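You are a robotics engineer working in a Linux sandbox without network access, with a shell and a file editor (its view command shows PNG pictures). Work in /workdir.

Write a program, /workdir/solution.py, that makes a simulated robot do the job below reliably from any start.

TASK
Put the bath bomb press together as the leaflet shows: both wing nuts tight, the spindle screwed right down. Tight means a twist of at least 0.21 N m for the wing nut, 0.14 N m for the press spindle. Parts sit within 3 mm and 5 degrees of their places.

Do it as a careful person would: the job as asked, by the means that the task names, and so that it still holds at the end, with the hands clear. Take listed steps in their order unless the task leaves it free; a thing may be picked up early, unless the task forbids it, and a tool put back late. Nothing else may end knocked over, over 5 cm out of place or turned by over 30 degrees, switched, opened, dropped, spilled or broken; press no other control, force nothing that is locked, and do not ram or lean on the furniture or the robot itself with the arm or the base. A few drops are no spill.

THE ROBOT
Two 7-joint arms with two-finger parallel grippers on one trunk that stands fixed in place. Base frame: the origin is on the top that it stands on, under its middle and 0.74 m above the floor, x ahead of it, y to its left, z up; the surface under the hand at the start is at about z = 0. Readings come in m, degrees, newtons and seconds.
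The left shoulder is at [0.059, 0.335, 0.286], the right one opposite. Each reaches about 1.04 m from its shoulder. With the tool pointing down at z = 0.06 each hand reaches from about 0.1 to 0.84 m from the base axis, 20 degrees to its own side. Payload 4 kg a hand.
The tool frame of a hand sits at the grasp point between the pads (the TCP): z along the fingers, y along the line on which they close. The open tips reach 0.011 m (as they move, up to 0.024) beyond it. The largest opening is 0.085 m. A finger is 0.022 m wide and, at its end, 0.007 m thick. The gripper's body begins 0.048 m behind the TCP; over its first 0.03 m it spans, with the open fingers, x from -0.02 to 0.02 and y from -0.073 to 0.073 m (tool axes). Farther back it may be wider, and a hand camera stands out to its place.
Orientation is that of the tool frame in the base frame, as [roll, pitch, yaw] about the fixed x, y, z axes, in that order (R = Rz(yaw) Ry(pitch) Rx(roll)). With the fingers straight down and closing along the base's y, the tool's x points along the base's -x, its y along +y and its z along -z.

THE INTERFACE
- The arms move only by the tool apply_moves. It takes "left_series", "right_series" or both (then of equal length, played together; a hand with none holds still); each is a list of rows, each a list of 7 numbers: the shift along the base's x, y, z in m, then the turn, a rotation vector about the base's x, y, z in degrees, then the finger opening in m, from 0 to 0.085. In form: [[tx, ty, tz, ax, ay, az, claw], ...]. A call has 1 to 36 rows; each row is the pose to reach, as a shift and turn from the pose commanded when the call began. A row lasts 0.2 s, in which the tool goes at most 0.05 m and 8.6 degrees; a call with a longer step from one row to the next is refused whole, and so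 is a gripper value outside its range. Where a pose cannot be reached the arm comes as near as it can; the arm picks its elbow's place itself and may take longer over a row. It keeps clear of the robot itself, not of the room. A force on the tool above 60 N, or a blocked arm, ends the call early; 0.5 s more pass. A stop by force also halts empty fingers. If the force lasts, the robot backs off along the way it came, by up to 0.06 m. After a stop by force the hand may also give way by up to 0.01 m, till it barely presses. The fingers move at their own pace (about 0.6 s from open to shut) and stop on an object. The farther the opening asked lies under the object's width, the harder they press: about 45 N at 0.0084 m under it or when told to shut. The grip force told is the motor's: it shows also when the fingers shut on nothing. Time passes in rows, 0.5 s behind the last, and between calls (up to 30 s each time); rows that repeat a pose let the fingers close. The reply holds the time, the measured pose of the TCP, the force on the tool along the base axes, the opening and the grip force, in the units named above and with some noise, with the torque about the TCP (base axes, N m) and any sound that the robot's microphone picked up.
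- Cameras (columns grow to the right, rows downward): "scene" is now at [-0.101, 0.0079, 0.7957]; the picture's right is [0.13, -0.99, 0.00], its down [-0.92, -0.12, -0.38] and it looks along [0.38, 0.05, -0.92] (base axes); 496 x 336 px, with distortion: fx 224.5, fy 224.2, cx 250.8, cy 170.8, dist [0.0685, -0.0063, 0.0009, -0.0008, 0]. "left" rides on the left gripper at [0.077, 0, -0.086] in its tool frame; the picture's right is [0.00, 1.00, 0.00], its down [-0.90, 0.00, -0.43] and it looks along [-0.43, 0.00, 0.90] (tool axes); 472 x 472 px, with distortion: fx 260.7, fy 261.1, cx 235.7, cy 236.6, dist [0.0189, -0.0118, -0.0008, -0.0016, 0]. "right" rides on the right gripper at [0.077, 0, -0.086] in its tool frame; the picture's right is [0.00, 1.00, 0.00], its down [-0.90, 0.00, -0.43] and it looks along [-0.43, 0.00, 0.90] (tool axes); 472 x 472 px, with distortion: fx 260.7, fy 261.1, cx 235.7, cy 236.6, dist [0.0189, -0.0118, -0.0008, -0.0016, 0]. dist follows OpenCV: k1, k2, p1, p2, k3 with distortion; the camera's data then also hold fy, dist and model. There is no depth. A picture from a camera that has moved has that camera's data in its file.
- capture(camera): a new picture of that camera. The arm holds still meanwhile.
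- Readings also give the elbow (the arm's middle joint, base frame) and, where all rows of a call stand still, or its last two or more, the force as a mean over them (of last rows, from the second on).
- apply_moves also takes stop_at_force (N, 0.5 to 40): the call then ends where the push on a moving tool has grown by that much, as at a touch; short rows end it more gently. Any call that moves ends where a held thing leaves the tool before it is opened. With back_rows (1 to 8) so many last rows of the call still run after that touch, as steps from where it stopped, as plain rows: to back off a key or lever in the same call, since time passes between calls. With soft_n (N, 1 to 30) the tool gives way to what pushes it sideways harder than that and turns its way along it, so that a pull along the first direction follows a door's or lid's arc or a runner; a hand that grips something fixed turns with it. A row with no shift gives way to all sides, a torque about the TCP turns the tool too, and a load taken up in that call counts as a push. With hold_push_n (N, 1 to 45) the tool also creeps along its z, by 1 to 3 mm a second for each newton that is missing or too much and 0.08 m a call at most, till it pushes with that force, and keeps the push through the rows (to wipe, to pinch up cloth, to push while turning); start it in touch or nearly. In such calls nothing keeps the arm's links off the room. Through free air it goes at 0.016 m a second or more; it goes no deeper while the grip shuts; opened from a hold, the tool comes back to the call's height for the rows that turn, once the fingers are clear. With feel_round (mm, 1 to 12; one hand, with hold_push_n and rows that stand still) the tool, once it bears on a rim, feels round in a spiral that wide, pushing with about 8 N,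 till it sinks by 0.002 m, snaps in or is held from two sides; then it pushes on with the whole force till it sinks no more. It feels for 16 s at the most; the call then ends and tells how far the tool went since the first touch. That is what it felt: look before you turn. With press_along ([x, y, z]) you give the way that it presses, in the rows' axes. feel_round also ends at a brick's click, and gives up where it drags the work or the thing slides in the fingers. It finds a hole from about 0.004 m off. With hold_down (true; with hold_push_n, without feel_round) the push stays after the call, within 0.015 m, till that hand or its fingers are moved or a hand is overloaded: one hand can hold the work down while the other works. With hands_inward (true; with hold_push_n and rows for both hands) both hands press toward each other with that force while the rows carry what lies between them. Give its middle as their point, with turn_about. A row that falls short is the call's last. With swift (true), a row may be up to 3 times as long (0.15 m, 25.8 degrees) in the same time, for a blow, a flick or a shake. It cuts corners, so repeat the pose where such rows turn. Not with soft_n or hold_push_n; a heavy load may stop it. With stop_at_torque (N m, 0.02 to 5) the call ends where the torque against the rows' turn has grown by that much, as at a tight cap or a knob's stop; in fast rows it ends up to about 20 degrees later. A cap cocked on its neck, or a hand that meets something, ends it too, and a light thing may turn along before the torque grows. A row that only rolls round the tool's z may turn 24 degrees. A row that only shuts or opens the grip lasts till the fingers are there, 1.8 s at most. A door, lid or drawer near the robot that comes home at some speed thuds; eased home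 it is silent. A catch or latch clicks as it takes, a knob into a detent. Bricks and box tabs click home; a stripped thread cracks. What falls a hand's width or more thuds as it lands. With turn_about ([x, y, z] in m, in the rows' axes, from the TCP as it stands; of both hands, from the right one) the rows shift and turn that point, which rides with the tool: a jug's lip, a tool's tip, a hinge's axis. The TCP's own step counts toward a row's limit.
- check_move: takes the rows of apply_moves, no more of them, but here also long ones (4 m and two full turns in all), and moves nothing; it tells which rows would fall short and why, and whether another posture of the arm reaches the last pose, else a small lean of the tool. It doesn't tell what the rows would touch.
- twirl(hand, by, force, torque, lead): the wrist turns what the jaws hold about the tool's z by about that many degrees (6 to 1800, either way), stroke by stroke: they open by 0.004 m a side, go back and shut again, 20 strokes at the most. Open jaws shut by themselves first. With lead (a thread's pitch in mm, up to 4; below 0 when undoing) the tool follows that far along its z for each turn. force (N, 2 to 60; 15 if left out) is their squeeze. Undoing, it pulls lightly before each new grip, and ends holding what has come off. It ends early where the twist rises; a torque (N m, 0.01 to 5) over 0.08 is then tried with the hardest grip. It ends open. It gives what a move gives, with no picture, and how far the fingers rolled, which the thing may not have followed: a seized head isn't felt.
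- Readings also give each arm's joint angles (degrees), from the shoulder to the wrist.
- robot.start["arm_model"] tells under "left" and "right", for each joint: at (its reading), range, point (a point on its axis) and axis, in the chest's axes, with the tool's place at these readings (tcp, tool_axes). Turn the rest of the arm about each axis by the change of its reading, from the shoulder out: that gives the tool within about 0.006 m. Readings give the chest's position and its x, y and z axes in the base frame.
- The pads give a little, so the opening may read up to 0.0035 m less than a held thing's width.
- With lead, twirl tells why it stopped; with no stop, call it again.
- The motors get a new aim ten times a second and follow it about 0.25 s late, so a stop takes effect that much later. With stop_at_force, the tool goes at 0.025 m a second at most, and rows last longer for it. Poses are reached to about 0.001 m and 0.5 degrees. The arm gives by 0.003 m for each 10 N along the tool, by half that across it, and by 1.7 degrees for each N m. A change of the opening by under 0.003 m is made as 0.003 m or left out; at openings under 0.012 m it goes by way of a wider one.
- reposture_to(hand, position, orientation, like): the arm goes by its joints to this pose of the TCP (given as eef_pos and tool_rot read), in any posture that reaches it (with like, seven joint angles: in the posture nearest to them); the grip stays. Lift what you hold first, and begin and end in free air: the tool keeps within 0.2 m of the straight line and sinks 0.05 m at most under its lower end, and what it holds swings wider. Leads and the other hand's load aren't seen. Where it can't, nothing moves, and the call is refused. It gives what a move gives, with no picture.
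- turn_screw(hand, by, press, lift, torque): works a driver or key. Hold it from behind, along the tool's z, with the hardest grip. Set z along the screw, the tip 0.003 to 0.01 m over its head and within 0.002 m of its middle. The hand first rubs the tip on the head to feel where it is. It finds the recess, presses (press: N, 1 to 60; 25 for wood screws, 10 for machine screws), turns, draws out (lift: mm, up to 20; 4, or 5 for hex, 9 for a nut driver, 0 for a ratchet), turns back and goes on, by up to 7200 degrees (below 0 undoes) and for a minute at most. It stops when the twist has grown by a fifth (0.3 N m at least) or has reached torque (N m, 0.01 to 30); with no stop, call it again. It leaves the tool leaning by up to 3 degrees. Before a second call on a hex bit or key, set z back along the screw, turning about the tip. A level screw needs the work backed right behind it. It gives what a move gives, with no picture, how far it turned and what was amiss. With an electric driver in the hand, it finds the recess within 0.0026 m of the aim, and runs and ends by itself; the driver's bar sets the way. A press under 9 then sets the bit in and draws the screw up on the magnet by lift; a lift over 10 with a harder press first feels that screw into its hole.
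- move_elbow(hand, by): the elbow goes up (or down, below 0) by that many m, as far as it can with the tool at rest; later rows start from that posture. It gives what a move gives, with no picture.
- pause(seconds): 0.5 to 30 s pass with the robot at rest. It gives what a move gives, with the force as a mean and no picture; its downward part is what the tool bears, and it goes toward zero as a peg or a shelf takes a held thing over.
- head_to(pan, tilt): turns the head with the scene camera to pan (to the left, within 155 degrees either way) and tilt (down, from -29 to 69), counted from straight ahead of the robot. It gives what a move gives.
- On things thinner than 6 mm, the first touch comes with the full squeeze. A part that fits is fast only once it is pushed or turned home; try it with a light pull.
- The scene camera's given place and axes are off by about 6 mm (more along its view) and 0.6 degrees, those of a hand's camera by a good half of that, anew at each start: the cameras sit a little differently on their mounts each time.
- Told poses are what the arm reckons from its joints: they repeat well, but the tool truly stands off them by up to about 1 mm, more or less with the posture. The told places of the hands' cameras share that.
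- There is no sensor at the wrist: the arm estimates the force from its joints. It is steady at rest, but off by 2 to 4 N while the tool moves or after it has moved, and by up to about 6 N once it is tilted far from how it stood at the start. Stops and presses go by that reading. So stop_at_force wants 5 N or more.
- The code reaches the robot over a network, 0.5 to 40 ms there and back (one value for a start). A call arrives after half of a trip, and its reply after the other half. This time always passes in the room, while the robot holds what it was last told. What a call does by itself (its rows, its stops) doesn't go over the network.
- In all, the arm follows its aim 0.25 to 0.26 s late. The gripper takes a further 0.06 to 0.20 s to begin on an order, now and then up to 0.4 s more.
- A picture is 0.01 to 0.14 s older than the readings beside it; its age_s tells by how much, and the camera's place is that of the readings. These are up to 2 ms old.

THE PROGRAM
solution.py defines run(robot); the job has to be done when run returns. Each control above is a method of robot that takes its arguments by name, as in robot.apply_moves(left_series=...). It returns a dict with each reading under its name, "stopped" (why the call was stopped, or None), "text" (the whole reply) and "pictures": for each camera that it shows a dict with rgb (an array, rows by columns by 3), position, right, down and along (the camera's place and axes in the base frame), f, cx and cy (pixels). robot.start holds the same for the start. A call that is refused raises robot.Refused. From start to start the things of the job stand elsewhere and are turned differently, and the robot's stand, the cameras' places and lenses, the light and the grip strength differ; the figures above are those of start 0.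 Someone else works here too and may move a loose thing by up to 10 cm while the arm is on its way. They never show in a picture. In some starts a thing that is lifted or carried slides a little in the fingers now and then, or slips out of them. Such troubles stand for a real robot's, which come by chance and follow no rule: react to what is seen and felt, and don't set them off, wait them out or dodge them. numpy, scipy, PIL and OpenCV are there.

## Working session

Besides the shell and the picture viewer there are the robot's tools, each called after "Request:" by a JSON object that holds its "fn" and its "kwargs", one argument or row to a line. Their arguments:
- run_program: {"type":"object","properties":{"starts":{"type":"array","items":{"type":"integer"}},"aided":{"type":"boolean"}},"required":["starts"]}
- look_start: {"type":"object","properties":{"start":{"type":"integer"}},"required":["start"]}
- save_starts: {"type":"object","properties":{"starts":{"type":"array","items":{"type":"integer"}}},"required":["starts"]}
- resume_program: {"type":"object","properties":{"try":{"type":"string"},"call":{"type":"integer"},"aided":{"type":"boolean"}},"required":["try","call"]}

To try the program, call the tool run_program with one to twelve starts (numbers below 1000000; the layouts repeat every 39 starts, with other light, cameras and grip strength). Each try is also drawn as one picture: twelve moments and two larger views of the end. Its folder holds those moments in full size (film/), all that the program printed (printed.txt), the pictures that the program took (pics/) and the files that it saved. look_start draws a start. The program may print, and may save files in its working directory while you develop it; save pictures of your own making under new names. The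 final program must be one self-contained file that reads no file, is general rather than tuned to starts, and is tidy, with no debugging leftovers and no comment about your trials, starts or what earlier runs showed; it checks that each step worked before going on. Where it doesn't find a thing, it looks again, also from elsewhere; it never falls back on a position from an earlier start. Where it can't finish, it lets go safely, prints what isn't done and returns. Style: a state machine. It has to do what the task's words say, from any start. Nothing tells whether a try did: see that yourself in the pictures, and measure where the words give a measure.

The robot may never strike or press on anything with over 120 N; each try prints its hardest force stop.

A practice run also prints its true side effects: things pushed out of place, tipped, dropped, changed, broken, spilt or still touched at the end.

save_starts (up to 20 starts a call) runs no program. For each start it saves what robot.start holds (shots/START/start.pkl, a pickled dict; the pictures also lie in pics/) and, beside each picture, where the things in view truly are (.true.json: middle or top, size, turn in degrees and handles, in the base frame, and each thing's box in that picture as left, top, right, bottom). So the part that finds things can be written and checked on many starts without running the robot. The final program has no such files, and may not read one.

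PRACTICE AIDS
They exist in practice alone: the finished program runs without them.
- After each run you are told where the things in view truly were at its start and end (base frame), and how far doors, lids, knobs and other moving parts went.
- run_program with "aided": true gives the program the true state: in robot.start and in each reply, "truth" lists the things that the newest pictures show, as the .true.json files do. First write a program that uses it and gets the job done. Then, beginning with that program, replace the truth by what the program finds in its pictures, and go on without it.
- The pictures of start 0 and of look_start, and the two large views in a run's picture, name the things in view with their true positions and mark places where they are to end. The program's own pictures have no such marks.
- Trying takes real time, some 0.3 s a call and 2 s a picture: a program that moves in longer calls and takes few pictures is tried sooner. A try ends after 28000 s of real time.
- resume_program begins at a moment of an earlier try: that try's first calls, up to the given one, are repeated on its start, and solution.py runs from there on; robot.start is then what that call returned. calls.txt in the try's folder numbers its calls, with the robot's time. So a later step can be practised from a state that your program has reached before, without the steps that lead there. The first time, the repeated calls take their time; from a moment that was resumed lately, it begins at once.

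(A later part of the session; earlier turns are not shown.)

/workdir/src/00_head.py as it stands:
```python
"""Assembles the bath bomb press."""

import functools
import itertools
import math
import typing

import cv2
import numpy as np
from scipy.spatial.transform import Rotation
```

```bash
cd /workdir && ls && wc -l src/*.py dev/*.py
```

```text
dev
pics
runs
shots
solution.py
src
start0
    11 src/00_head.py
   189 src/10_geometry.py
    93 src/20_hand.py
   256 src/30_vision.py
    47 src/32_mount.py
    90 src/34_search.py
    91 src/40_things.py
    66 src/45_parts.py
   199 src/50_arm.py
   113 src/60_scene.py
   153 src/70_plans.py
   251 src/80_job.py
     8 dev/build.py
    90 dev/devtools.py
    12 dev/e1.py
    34 dev/e2.py
    24 dev/e3.py
    27 dev/e4.py
    19 dev/e5.py
    97 dev/fingers.py
    99 dev/load.py
    15 dev/montage.py
     7 dev/pk.py
    33 dev/tplan.py
    14 dev/tsurvey.py
    53 dev/xlib.py
  2091 total
```

```bash
cd /workdir && cat src/00_head.py src/10_geometry.py src/20_hand.py
```

```text
"""Assembles the bath bomb press."""

import copy
import functools
import itertools
import math
import typing

import cv2
import numpy as np
from scipy.spatial.transform import Rotation
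# ---------------------------------------------------------------- geometry
# Lengths are in mm, angles in degrees; a pose is a 4 x 4 matrix.

X, Y, Z = np.eye(3)


def unit(v):
    return v / np.maximum(np.linalg.norm(v, axis=-1, keepdims=True), 1e-9)


def turn(vector):
    return Rotation.from_rotvec(np.asarray(vector, float), degrees=True).as_matrix()


def turn_of(matrix):
    return Rotation.from_matrix(matrix).as_rotvec(degrees=True)


def pose(place=(0, 0, 0), axes=None):
    result = np.eye(4)
    result[:3, 3] = place
    if axes is not None:
        result[:3, :3] = axes
    return result


def spun(vector):
    return pose(axes=turn(vector))


def inverse(p):
    return pose(-p[:3, :3].T @ p[:3, 3], p[:3, :3].T)


def carry(p, points):
    return np.asarray(points, float) @ p[:3, :3].T + p[:3, 3]


def shifted(p, shift):
    return pose(p[:3, 3] + shift, p[:3, :3])


def apart(a, b):
    """Distance and angle between two poses."""
    return (np.linalg.norm(a[:3, 3] - b[:3, 3]),
            np.linalg.norm(turn_of(a[:3, :3] @ b[:3, :3].T)))


def between(a, b, share):
    return pose(a[:3, 3] + share * (b[:3, 3] - a[:3, 3]),
                turn(share * turn_of(b[:3, :3] @ a[:3, :3].T)) @ a[:3, :3])


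def line(a, b, step, angle=8.0):
    """Poses on the straight way from a (left out) to b."""
    distance, swing = apart(a, b)
    count = max(1, math.ceil(max(distance / step, swing / angle)))
    return [between(a, b, k / count) for k in range(1, count + 1)]


def tilt_of(p):
    return math.degrees(math.acos(np.clip(p[2, 2], -1, 1)))


def yaw_of(p):
    return math.degrees(math.atan2(p[1, 0], p[0, 0]))


def wrap(angle, period=360.0):
    return (angle + period / 2) % period - period / 2


def swing_onto(a, b):
    """The least turn that takes direction a to direction b."""
    axis = np.cross(a, b)
    if np.linalg.norm(axis) < 1e-9 and a @ b < 0:
        return turn(180 * unit(np.cross(a, X if abs(a[0]) < 0.9 else Y)))
    return turn(unit(axis) * math.degrees(math.atan2(np.linalg.norm(axis), a @ b)))


def pointing_down(yaw):
    """Tool axes with the fingers straight down and the camera on the side of yaw."""
    return turn(Z * yaw) @ np.diag([1.0, -1.0, -1.0])


def lean_and_yaw(tool):
    """A tool's axes as a yaw while pointing down, followed by a lean (a rotation vector)."""
    lean = swing_onto(-Z, tool[:3, 2])
    return turn_of(lean), yaw_of(lean.T @ tool[:3, :3])


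def about(point, vector):
    """The motion that turns things about a point."""
    return pose(point) @ spun(vector) @ pose(-np.asarray(point))


class Solid:
    """A box, or a cylinder about its z (a tube if it has a bore)."""

    def __init__(self, frame, half, is_round=False, bore=0.0):
        self.frame, self.half = frame, np.asarray(half, float)
        self.is_round, self.bore = is_round, bore

    def at(self, p):
        return Solid(p @ self.frame, self.half, self.is_round, self.bore)

    def local(self, points):
        return (points - self.frame[:3, 3]) @ self.frame[:3, :3]

    def distance(self, points):
        q = self.local(points)
        if self.is_round:
            radius = np.hypot(q[..., 0], q[..., 1])
            radial = radius - self.half[0]
            if self.bore:
                radial = np.maximum(radial, self.bore - radius)
            q = np.stack([radial, np.abs(q[..., 2]) - self.half[2]], -1)
        else:
            q = np.abs(q) - self.half
        return np.linalg.norm(np.maximum(q, 0), axis=-1) + np.minimum(q.max(-1), 0)

    def hides(self, points, eye, slack=0.0):
        """Which of the points does the solid, shrunk by slack, hide from the eye?"""
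        start = self.local(points)
        way = self.local(eye) - start
        way[np.abs(way) < 1e-9] = 1e-9
        half = np.maximum(self.half - slack, 0.01)
        flat = slice(2, 3) if self.is_round else slice(0, 3)
        ends = np.stack([(sign * half[flat] - start[:, flat]) / way[:, flat] for sign in (-1, 1)])
        enter, leave = np.maximum(ends.min(0).max(1), 0), np.minimum(ends.max(0).min(1), 1)
        if not self.is_round:
            return enter < leave
        a, b = (way[:, :2] ** 2).sum(1), (way[:, :2] * start[:, :2]).sum(1)

        def crossing(radius):
            root = np.sqrt(np.maximum(b * b - a * ((start[:, :2] ** 2).sum(1) - radius ** 2), 0))
            return (-b - root) / a, (-b + root) / a

        first, last = crossing(half[0])
        enter, leave = np.maximum(enter, first), np.minimum(leave, last)
        if not self.bore:
            return enter < leave
        first, last = crossing(self.bore + slack)
        return (enter < leave) & ((enter < first) | (leave > last))

    def skin(self, spacing):
        """Points all over the surface."""
        def marks(h):
            return np.linspace(-h, h, max(2, math.ceil(2 * h / spacing) + 1))

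        if self.is_round:
            radius, height = self.half[0], self.half[2]
            rings = [(radius, z) for z in marks(height)]
            rings += [(r, z) for r in np.arange(radius - spacing, self.bore, -spacing)
                      for z in (-height, height)]
            points = np.concatenate([circle(r, z, max(6, math.ceil(6.3 * r / spacing)))
                                     for r, z in rings])
        else:
            points = np.stack(np.meshgrid(*map(marks, self.half)), -1).reshape(-1, 3)
            points = points[(np.abs(points) >= self.half - 1e-6).any(1)]
        return carry(self.frame, points)


def circle(radius, z, count):
    angles = np.arange(count) * 2 * np.pi / count
    return np.stack([radius * np.cos(angles), radius * np.sin(angles), np.full(count, z)], -1)


def box(xs, ys, zs):
    spans = np.array([xs, ys, zs], float)
    return Solid(pose(spans.mean(1)), np.abs(spans[:, 1] - spans[:, 0]) / 2)


def cylinder(radius, low, high, x=0.0, y=0.0, bore=0.0):
    return Solid(pose((x, y, (low + high) / 2)), (radius, radius, (high - low) / 2), True, bore)


def rod(a, b, radius):
    return Solid(pose((a + b) / 2, swing_onto(Z, unit(b - a))), (radius, radius, np.linalg.norm(b - a) / 2), True)


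def clearance(points, solids, limit=40.0):
    """The least distance from the points to the solids, up to a limit."""
    middle = (points.min(0) + points.max(0)) / 2
    reach = np.linalg.norm(points.max(0) - middle)
    for solid in solids:
        if solid.distance(middle) < reach + limit:
            limit = min(limit, solid.distance(points).min())
    return limit
# ---------------------------------------------------------------- the robot's shape and reach

FULL_OPENING = 85.0


def tip_reach(opening):
    """How far the fingertips stand beyond the TCP."""
    return math.sqrt(57.0 ** 2 - (opening / 2 - 6) ** 2) - 32.8


def finger_solids(opening):
    inner, tip = opening / 2, tip_reach(opening)
    spans = [((-11, 11), (inner, inner + 7.5), (tip - 38, tip)),
             ((-9, 9), (inner + 7, inner + 14), (tip - 40, tip - 7)),
             ((-20, 20), (max(inner - 1, 5), inner + 31), (tip - 55, tip - 37)),
             ((-20, 20), (8, 62 + opening / 7), (-92, tip - 52))]
    return [box(xs, side * np.array(ys), zs) for xs, ys, zs in spans for side in (-1, 1)]


BODY_SOLIDS = [box((-20, 20), (-22, 22), (-60, -48)), box((-30, 30), (-43, 43), (-102, -58)),
               cylinder(39, -150, -100), box((62, 99), (-15, 15), (-116, -79)), box((36, 66), (-8, 8), (-124, -100)),
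               box((36, 80), (-48, 48), (-162, -133)), box((-59, -36), (-19, 19), (-119, -80)),
               cylinder(46, -350, -150)]


@functools.lru_cache(maxsize=None)
def hand_skin(opening):
    """Groups of points that stand for the hand in the tool frame, each with the mm to add to its gaps.

    The pads, which are placed exactly, get a bonus; the wrist is given by its axis.
    """
    fingers = finger_solids(opening)
    return ((np.concatenate([s.skin(4.5) for s in fingers[:4]]), 4.0),
            (np.concatenate([s.skin(10) for s in fingers[4:] + BODY_SOLIDS[:2]]), 0.0),
            (np.concatenate([s.skin(12) for s in BODY_SOLIDS[2:-1]] + [circle(46, -150, 20)]), 0.0),
            (np.linspace((0, 0, -175), (0, 0, -325), 8), -46.0))


def hand_gap(tool, opening, solids, limit=25.0):
    """How near the hand comes to the solids, up to a limit."""
    for points, bonus in hand_skin(round(opening)):
        limit = clearance(carry(tool, points), solids, limit - bonus) + bonus
    return limit


def euler_zyz(r):
    """Angles about z, y and z, of the two sets the one whose last is nearer to 0."""
    first, last = math.atan2(r[1, 2], r[0, 2]), math.atan2(r[2, 1], -r[2, 0])
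    angles = np.degrees([first, math.acos(np.clip(r[2, 2], -1, 1)), last])
    return angles if abs(angles[2]) <= 90 else wrap(angles * [1, -1, 1] + [180, 0, 180])


class Chain:
    """An arm's kinematics: three joints at the shoulder, an elbow, three at the wrist."""

    def __init__(self, model, chest):
        self.points, self.axes = [], []
        moved = chest
        for point, axis, angle in zip(model["point"], model["axis"], model["at"]):
            point, axis = 1000 * np.array(point), unit(np.array(axis))
            self.points.append(carry(moved, point))
            self.axes.append(moved[:3, :3] @ axis)
            moved = moved @ pose(point) @ spun(-angle * axis) @ pose(-point)
        self.stretched = moved @ pose(1000 * np.array(model["tcp"]), np.array(model["tool_axes"]).T)
        self.limits = np.array(model["range"], float)
        self.signs = np.sign(np.sum(self.axes, axis=1))
        self.shoulder = np.array([*self.points[0][:2], self.points[1][2]])
        self.upper = self.points[3][2] - self.points[1][2]
        self.fore = self.points[5][2] - self.points[3][2]
        self.hand = self.stretched[2, 3] - self.points[5][2]

    def solve(self, tool):
        """Joint angles and the forearm's ends, with the elbow at its top; None if out of reach."""
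        wrist = tool[:3, 3] - self.hand * tool[:3, 2]
        span = np.linalg.norm(wrist - self.shoulder)
        along = (wrist - self.shoulder) / span
        foot = (self.upper ** 2 - self.fore ** 2 + span ** 2) / (2 * span)
        if foot >= self.upper:
            return None
        elbow = self.shoulder + along * foot + unit(Z - along * along[2]) * math.sqrt(self.upper ** 2 - foot ** 2)
        upper, fore = unit(elbow - self.shoulder), unit(wrist - elbow)
        hinge = unit(np.cross(upper, fore))
        at_shoulder = np.stack([np.cross(hinge, upper), hinge, upper], 1)
        at_elbow = np.stack([np.cross(hinge, fore), hinge, fore], 1)
        at_wrist = at_elbow.T @ tool[:3, :3] @ self.stretched[:3, :3].T
        bend = math.degrees(math.acos(np.clip(upper @ fore, -1, 1)))
        joints = np.r_[euler_zyz(at_shoulder), bend, -euler_zyz(at_wrist.T)[::-1]]
        return joints * self.signs, elbow, wrist

    def slack(self, joints):
        """Degrees left to the nearest end of a joint's range, or to a straight elbow or wrist."""
        room = np.minimum(joints - self.limits[:, 0], self.limits[:, 1] - joints)
        return min(*room[:6], room[6] / 2, joints[3] - 20, joints[5] - 8)
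```

```bash
cd /workdir && cat src/40_things.py src/45_parts.py src/50_arm.py
```

```text
# ---------------------------------------------------------------- the things of the job

def drum(radius, low, high, x=0.0, y=0.0, spacing=3.0):
    """The edges of a cylinder."""
    return np.concatenate([rim(radius, low, x, y, spacing), rim(radius, high, x, y, spacing),
                           flanks(radius, low, high, x, y, spacing)])


def along_z(low, high, count, x=0.0, y=0.0):
    return np.linspace((x, y, low), (x, y, high), count)


def patch(xs, ys, z):
    return [(x, y, z) for x in xs for y in ys]


POSTS = (-70.0, 70.0)
PLATE_TOP, PIN_TOP, SHOULDER, STUD_TOP = 14.0, 42.0, 143.0, 169.0
BOARD_TOP, RAIL_TOP, BLOCK_TOP, PEG_TOP = 8.0, 20.0, 42.0, 36.0
BLOCK, SPRING_PEGS, NUT_PEGS = (65.0, 63.0), ((0.0, 45.0), (-75.0, 45.0)), ((-85.0, 63.0), (-20.0, 63.0))

BASE = Shape(
    [box((-95, 95), (-55, 55), (0, PLATE_TOP)), cylinder(4, PLATE_TOP, PIN_TOP),
     *(cylinder(6, PLATE_TOP, SHOULDER, x) for x in POSTS),
     *(cylinder(3, SHOULDER, STUD_TOP, x) for x in POSTS)],
    [oblong(95, 55, PLATE_TOP), flanks(4, 17, 39, spacing=2),
     *(flanks(5.9, 20, 139, x, spacing=5) for x in POSTS), *(rim(5.6, 142.6, x) for x in POSTS),
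     *(flanks(2.9, 146, 166, x, spacing=1.5) for x in POSTS)],
    "teal", patch((-85, -40, 40, 85), (-44, -20, 20, 44), PLATE_TOP))

BOARD_MARKS = patch((-110, -55, 0, 55, 110), (-80, 0, 80), BOARD_TOP)
DIE_BOARD = Shape(
    [box((-120, 120), (-90, 90), (0, BOARD_TOP)), *(cylinder(5, BOARD_TOP, PEG_TOP, *at) for at in SPRING_PEGS)],
    [oblong(120, 90, BOARD_TOP, spacing=8)], "wood", BOARD_MARKS)
BAR_BOARD = Shape(
    [box((-120, 120), (-90, 90), (0, BOARD_TOP)),
     *(box((x - 5, x + 5), (-87, 32), (BOARD_TOP, RAIL_TOP)) for x in (-45, 45)),
     *(cylinder(2.5, BOARD_TOP, 17, *at) for at in NUT_PEGS),
     box((BLOCK[0] - 18, BLOCK[0] + 18), (BLOCK[1] - 18, BLOCK[1] + 18), (BOARD_TOP, BLOCK_TOP))],
    [oblong(120, 90, BOARD_TOP, spacing=10), oblong(18, 18, BLOCK_TOP, *BLOCK, spacing=3),
     rim(6.8, BLOCK_TOP, *BLOCK, spacing=1.5)], "wood", BOARD_MARKS)

BLOCK_FACE = Shape(BAR_BOARD.solids[-1:], [oblong(18, 18, BLOCK_TOP, *BLOCK, spacing=2), rim(6.8, BLOCK_TOP, *BLOCK, 1.2)],
                   "wood", patch((BLOCK[0] - 12, BLOCK[0] + 12), (BLOCK[1] - 12, BLOCK[1] + 12), BLOCK_TOP))

SHEET = pose((0, -97, 0), turn(X * 60.5))
LEAFLET = Shape(
    [box((-210, 210), (0, 303), (-6, 0)).at(SHEET), box((-210, 210), (45, 97), (0, 250))],
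    [stroke(carry(SHEET, corners), 8) for corners in (
        [(-210, 100, 0), (-210, 3, 0), (210, 3, 0), (210, 100, 0)],
        [(106, 25, 0), (198, 25, 0), (198, 77, 0), (106, 77, 0), (106, 25, 0)])],
    "teal", carry(SHEET, patch((115, 135, 170, 190), (32, 70), 0) + patch((-168, -135, -68, -35, 28, 72), (30,), 0)
                  + patch((-170, -70, 30, 130), (120,), 0)))

RING = Shape([cylinder(29, 0, 14, bore=5.2)], [drum(28.9, 0, 14), rim(5.4, 14, spacing=1.5)],
             "dark", np.r_[circle(14, 13, 5), circle(24, 13, 10)])
LOWER_DIE = Shape([cylinder(24, 0, 38)], [drum(24, 0, 38), rim(22.5, 38)],
                  "steel", np.r_[circle(9, 38, 4), circle(19, 38, 8)])
SLEEVE = Shape([cylinder(28, 0, 62, bore=25)], [drum(27.9, 0, 62), rim(25.3, 62), rim(25.3, 0)],
               "yellow", np.r_[circle(26, 31, 10), circle(26, 54, 10)])
UPPER_DIE = Shape([cylinder(24, 0, 29), cylinder(9, 29, 48)],
                  [drum(23.9, 0, 29), rim(8.8, 47.5, spacing=1.3), flanks(9, 31, 46, spacing=1.3)],
                  "steel", np.r_[circle(4, 48, 3), circle(17, 29, 8)])
SPRING = Shape([cylinder(10, 0, 102, bore=7.5)], [flanks(9.6, 2, 100), rim(10, 1), rim(10, 101, spacing=1.5),
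                                                  rim(8, 101, spacing=1.5)],
               "wire", along_z(8, 96, 12))
PLATEN = Shape([box((-85, 85), (-20, 20), (0, 8))],
               [oblong(85, 19.9, 8), oblong(85, 19.9, 0, spacing=10), *(rim(6.65, 8, x, spacing=1.5) for x in POSTS)],
               "steel", patch((-55, -28, 0, 28, 55), (-12, 12), 8))
CROSS_BAR = Shape([box((-85, 85), (-15, 15), (0, 14)), cylinder(12, 14, 18)],
                  [oblong(85, 14.9, 14), oblong(85, 14.9, 0, spacing=10), rim(12, 17.8, spacing=2),
                   rim(6.25, 18, spacing=1.5), *(rim(3.4, 14, x, spacing=1.1) for x in POSTS)],
                  "teal", patch((-80, -55, -40, -25, 25, 40, 55, 80), (-7, 7), 11))

WING = [(7, 2.7), (11.5, 5), (14.5, 8), (16.3, 11.5), (16.6, 14.5), (16, 17.5), (14.3, 19.3), (12, 19.6),
        (9.7, 18.3), (8.2, 14.7), (6.3, 9.5)]
WING_NUT = Shape(
    [cylinder(7, 0, 9.4),
     *(box((-3.6, 3.6), (-1.5, 1.5), (-7.5, 7.5)).at(pose((side * 11.4, 0, 11.7), turn(Y * side * 18)))
       for side in (-1, 1))],
    [drum(7, 0, 9.4, spacing=1.5), rim(3, 9.4),
     *(stroke([(side * x, y, z) for x, z in WING], 1.8) for side in (-1, 1) for y in (-1.3, 1.3))],
    "brass", [(side * x, 0, z) for x, z in ((3, 3), (4, 7), (10, 7), (12, 11), (13, 16)) for side in (-1, 1)])

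LOBES = circle(19, 0, 6)[:, :2]
STAR = [(21.3 + 2.7 * math.cos(6 * a)) * np.array([math.cos(a), math.sin(a)]) for a in np.radians(range(0, 361, 6))]
SPINDLE = Shape(
    [cylinder(5.8, 0, 60), cylinder(10, 32, 37), cylinder(18.4, 60, 76), *(cylinder(4.6, 60, 76, *at) for at in LOBES)],
    [flanks(5.6, 4, 31, spacing=2), rim(4, 0), drum(10, 32, 37), flanks(6, 38, 59, spacing=2),
     *(stroke([(*at, z) for at in STAR]) for z in (60.3, 75.7)), *(flanks(5, 61, 75, *at) for at in LOBES)],
    "dark", np.r_[circle(8, 70, 3), circle(17, 69, 6)])
class Grip(typing.NamedTuple):
    """The pads take a part on both sides of a point of its axis."""
    height: float
    width: float
    yaws: tuple
    overlaps: tuple  # how far the fingertips may reach past that point, best first

    def tool(self, yaw, pitch, overlap):
        """The tool's pose in the part's frame."""
        return (pose(Z * self.height, turn(Z * yaw) @ turn(Y * pitch) @ pointing_down(0))
                @ pose(Z * (overlap - tip_reach(self.width))))


class Kind(typing.NamedTuple):
    """A kind of part and how it goes into the press; heights are of its foot over the base's."""
    shape: Shape
    grips: tuple
    entry: float  # where it first meets the press
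    seat: float
    period: float = 0.0  # the turn after which it looks the same, 0 if it is round
    flips: bool = False  # whether it is the same upside down
    usual: tuple = ((0, 0),)  # tilt and roll of the ways in which it is likely to lie
    fallen: tuple = ()  # and of those after a fall
    floors: tuple = (0.0, BOARD_TOP)
    twist: float = 0.0  # N m that make a threaded part tight


ALL_ROUND = tuple(range(0, 360, 15))
ON_AN_EDGE = ((0, 0), (13, 0))
KINDS = {
    "riser ring": Kind(RING, (Grip(7, 58, ALL_ROUND, (5, 2, -1)),), PIN_TOP, 14, flips=True,
                       usual=ON_AN_EDGE, fallen=((30, 0), (90, 0))),
    "lower die": Kind(LOWER_DIE, (Grip(21, 48, ALL_ROUND, (13, 7)),), PIN_TOP, 28,
                      usual=ON_AN_EDGE, fallen=((90, 0), (180, 0))),
    "sleeve": Kind(SLEEVE, (Grip(44, 56, ALL_ROUND, (15, 7)),), 66, 28, flips=True,
                   usual=ON_AN_EDGE, fallen=((90, 0),)),
    "upper die": Kind(UPPER_DIE, (Grip(40, 18, ALL_ROUND, (8.5, 5, 2)), Grip(16, 48, ALL_ROUND, (10, 5))), 90, 66,
                      usual=ON_AN_EDGE, fallen=((90, 0), (130, 0), (180, 0))),
    "spring": Kind(SPRING, (Grip(94, 20, ALL_ROUND, (6, 3)),), STUD_TOP, 14, flips=True, fallen=((90, 0),)),
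    "platen": Kind(PLATEN, (Grip(4, 40, (0, 180), (10, 2.5, 0)),), STUD_TOP, 116, 180, flips=True,
                   floors=(RAIL_TOP, 0.0)),
    "cross bar": Kind(CROSS_BAR, (Grip(7, 30, (0, 180), (11, 5, 2)),), STUD_TOP, SHOULDER, 180,
                      floors=(RAIL_TOP, 0.0)),
    "wing nut": Kind(WING_NUT, (Grip(5, 14, (0, 180), (3,)), Grip(13.5, 33, (90, 270), (8, 5, 3, 1))),
                     STUD_TOP, 157, 180, usual=((0, 0), (90, 0), (90, 15), (90, -15)), twist=0.21),
    "spindle": Kind(SPINDLE, (Grip(68, 41, tuple(range(0, 360, 60)), (13, 8)),
                              Grip(68, 48, tuple(range(30, 360, 60)), (13, 8))),
                    161, 129, 60, usual=((0, 0), (90, 0), (76, 0)), fallen=((180, 0), (90, 30), (76, 30)),
                    twist=0.14)}

# The leaflet's steps: the part and its place along the base.
STEPS = (("riser ring", 0.0), ("lower die", 0.0), ("sleeve", 0.0), ("upper die", 0.0),
         *(("spring", x) for x in POSTS), ("platen", 0.0), ("cross bar", 0.0),
         *(("wing nut", x) for x in POSTS), ("spindle", 0.0))


def rests(shape, ways, floors, period):
    """Poses in which a shape rests on the floors, turned in steps that the search can tell apart."""
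    step = np.clip(400 / np.abs(shape.skin[:, :2]).max(), 3.0, 15.0)
    poses = []
    for tilt, roll in ways:
        lying = spun(X * tilt) @ spun(Z * roll)
        low = carry(lying, shape.skin)[:, 2].min()
        yaws = np.arange(0, 360, 45 if 0 < tilt < 45 else min(step, 10)) if tilt % 180 else np.arange(0, period or 1, step)
        poses += [shifted(spun(Z * yaw) @ lying, Z * (floor - low)) for yaw in yaws for floor in floors]
    return poses
# ---------------------------------------------------------------- moving an arm

JOINT_SLACK = 5.0


class Setback(Exception):
    """A step did not go as it should; the state machine looks again and retries."""


def rows_of(poses, start, opening):
    """Rows for the poses; their turns go on past a half turn without a jump."""
    rows, last = [], np.zeros(3)
    for p in poses:
        vector = turn_of(p[:3, :3] @ start[:3, :3].T)
        last = min(vector, vector - 360 * unit(vector), key=lambda v: np.linalg.norm(v - last))
        rows.append([*((p[:3, 3] - start[:3, 3]) / 1000).tolist(), *last.tolist(), opening / 1000])
    return rows


def paced(corners, step):
    """The way through the corners as rows no longer than step."""
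    fine = [p for pair in itertools.pairwise(corners) for p in line(*pair, step / 4, 2.0)]
    kept = [corners[0]]
    for here, after in itertools.pairwise(fine):
        distance, swing = apart(after, kept[-1])
        if distance > step or swing > 8.0:
            kept.append(here)
    return [*kept[1:], corners[-1]]


class Arm:
    def __init__(self, rig, side):
        self.rig, self.side = rig, side
        start = rig.robot.start
        chest = pose(1000 * np.array(start["chest position"]), np.array(start["chest axes"]).T)
        self.chain = Chain(start["arm_model"][side], chest)
        self.outward = 1.0 if side == "left" else -1.0
        self.home = pose((300, self.outward * 540, 330), pointing_down(self.outward * 50))
        self.opening = FULL_OPENING
        self.mount = self.white = None

    def reading(self, name):
        return np.array(self.rig.readings[f"{self.side}_{name}"], float)

    @property
    def pose(self):
        axes = Rotation.from_euler("xyz", self.reading("tool_rot"), degrees=True).as_matrix()
        return pose(1000 * self.reading("eef_pos"), axes)

    @property
    def width(self):
        return 1000 * float(self.reading("gripper_width"))

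    @property
    def solids(self):
        tool, elbow = self.pose, 1000 * self.reading("elbow")
        wrist = tool[:3, 3] - self.chain.hand * tool[:3, 2]
        hand = [solid.at(tool) for solid in finger_solids(self.width) + BODY_SOLIDS]
        return [*hand, rod(wrist, elbow, 55), rod(elbow, self.chain.shoulder, 55)]

    def snap(self):
        return self.rig.robot.capture(camera=self.side)["pictures"][self.side], self.pose, self.width

    def calibrate(self, snaps):
        """Learns the camera's place and colour cast from pictures taken with the fingers open."""
        pictures = [picture for picture, _, _ in snaps]
        self.mount, seen = true_mount(pictures, inverse(snaps[0][1]) @ told_camera(pictures[0]))
        self.white = np.median([white_of(picture) for picture in pictures], 0)
        return seen > 0.5

    def view(self, snap=None):
        picture, tool, width = snap or self.snap()
        blinds = [solid.at(tool) for solid in finger_solids(width) + BODY_SOLIDS[:2]]
        return View(picture, tool @ self.mount, self.white, blinds)

    def play(self, poses, **options):
        """Goes through the poses, one a row; tells why it stopped, if it did."""
        aim = self.pose
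        while poses:
            rows = rows_of(poses[:36], aim, self.opening)
            stopped = self.rig.call("apply_moves", **{self.side + "_series": rows}, **options)
            if stopped:
                return stopped
            aim, poses = poses[:36][-1], poses[36:]
        return None

    def move(self, goal, step=20.0, **options):
        return self.play(line(self.pose, goal, step), **options)

    def settle(self, goal):
        """Takes up the small error that a move leaves."""
        for _ in range(3):
            distance, swing = apart(self.pose, goal)
            if (distance < 0.25 and swing < 0.2) or self.play([*line(self.pose, goal, 8.0), goal]):
                return

    def set_opening(self, opening):
        self.opening = float(np.clip(opening, 0, FULL_OPENING))
        self.play([self.pose])

    def can_play(self, poses):
        every = math.ceil(len(poses) / 36)
        rows = rows_of(poses[::-1][::every][::-1], self.pose, self.opening)
        try:
            reply = self.rig.robot.check_move(**{self.side + "_series": rows})
        except self.rig.robot.Refused:
            return False
        return "short" not in reply["text"]

    def slack(self, tools, solids=()):
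        """The degrees that the joints have to spare on the way through the poses; below 0 if none."""
        least, last = 90.0, None
        for tool in tools:
            solved = self.chain.solve(tool)
            if solved is None or (last is not None and np.abs(solved[0] - last).max() > 120):
                return -1.0
            last, elbow, wrist = solved
            least = min(least, self.chain.slack(last) - JOINT_SLACK)
            if least < 0 or clearance(np.linspace(elbow, wrist, 8), solids, 70) < 60:
                return -1.0
        return least

    def crossing(self, a, b):
        """Poses straight from a to b, with the hand turning the way that its last joint allows."""
        (lean_a, yaw_a), (lean_b, yaw_b) = lean_and_yaw(a), lean_and_yaw(b)
        bearings = [math.degrees(math.atan2(*(p[:3, 3] - self.chain.hand * p[:3, 2] - self.chain.shoulder)[1::-1]))
                    for p in (a, b)]
        likely = bearings[1] - bearings[0] - self.chain.solve(b)[0][6] + self.reading("joint angles")[6]
        swing = likely + wrap(yaw_b - yaw_a - likely)
        count = 2 + int((abs(swing) + np.linalg.norm(lean_b - lean_a)) / 20)
        return [pose(a[:3, 3] + share * (b[:3, 3] - a[:3, 3]),
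                     turn(lean_a + share * (lean_b - lean_a)) @ pointing_down(yaw_a + share * swing))
                for share in np.linspace(0, 1, count)]

    def routes(self, goal, solids, load):
        """Clear ways to the goal, lowest first: up, across and down."""
        opening = max(self.opening, self.width)

        def gap(tool):
            hand = hand_gap(tool, opening, solids)
            return hand if load is None else min(hand, clearance(carry(tool, load), solids, 25) + 8)

        start = self.pose
        margin = min(18.0, gap(start) - 1.5, gap(goal) - 1.5)
        for height in np.arange(min(start[2, 3], goal[2, 3]), 460, 25):
            a, b = (shifted(p, Z * max(0, height - p[2, 3])) for p in (start, goal))
            if self.chain.solve(b) is None:
                continue
            corners = [start, *self.crossing(a, b), goal]
            way = paced(corners, 14.0)
            ends = [min(apart(p, start)[0], apart(p, goal)[0]) for p in way]
            if all(gap(p) >= min(18.0, max(margin, end / 6)) for p, end in zip(way, ends)):
                yield corners

    def travel(self, goal, solids, then=(), load=None):
        """Goes round the solids to the goal, in a posture that also serves the poses after it."""
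        if self.chain.solve(goal) is None:
            raise Setback(f"the {self.side} arm cannot reach its goal")
        for corners in itertools.islice(self.routes(goal, solids, load), 0, 12, 2):
            way = paced(corners, 40.0 if load is None else 28.0)
            if self.can_play([*way, *then]):
                self.play(way)
                break
        else:
            self.detour(goal, solids, then, load)
        distance, swing = apart(self.pose, goal)
        if distance > 5 or swing > 3:
            raise Setback(f"the {self.side} arm did not arrive")

    def detour(self, goal, solids, then, load):
        """Changes the posture high above the work, then comes down to the goal."""
        a, b = (shifted(p, Z * max(0, 360 - p[2, 3])) for p in (self.pose, goal))
        solved = self.chain.solve(b)
        if solved is None or self.move(a):
            return
        angles = Rotation.from_matrix(b[:3, :3]).as_euler("xyz", degrees=True)
        try:
            self.rig.call("reposture_to", hand=self.side, position=(b[:3, 3] / 1000).tolist(),
                          orientation=angles.tolist(), like=solved[0].tolist())
        except self.rig.robot.Refused:
            return
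        way = line(self.pose, goal, 28.0)
        if self.can_play([*way, *then]):
            self.play(way)


class Rig:
    """The robot, with its newest readings."""

    def __init__(self, robot):
        self.robot, self.readings = robot, robot.start
        self.arms = (Arm(self, "left"), Arm(self, "right"))

    def other(self, arm):
        return self.arms[arm is self.arms[0]]

    def call(self, name, **arguments):
        self.readings = getattr(self.robot, name)(**arguments)
        return self.readings["stopped"]
```

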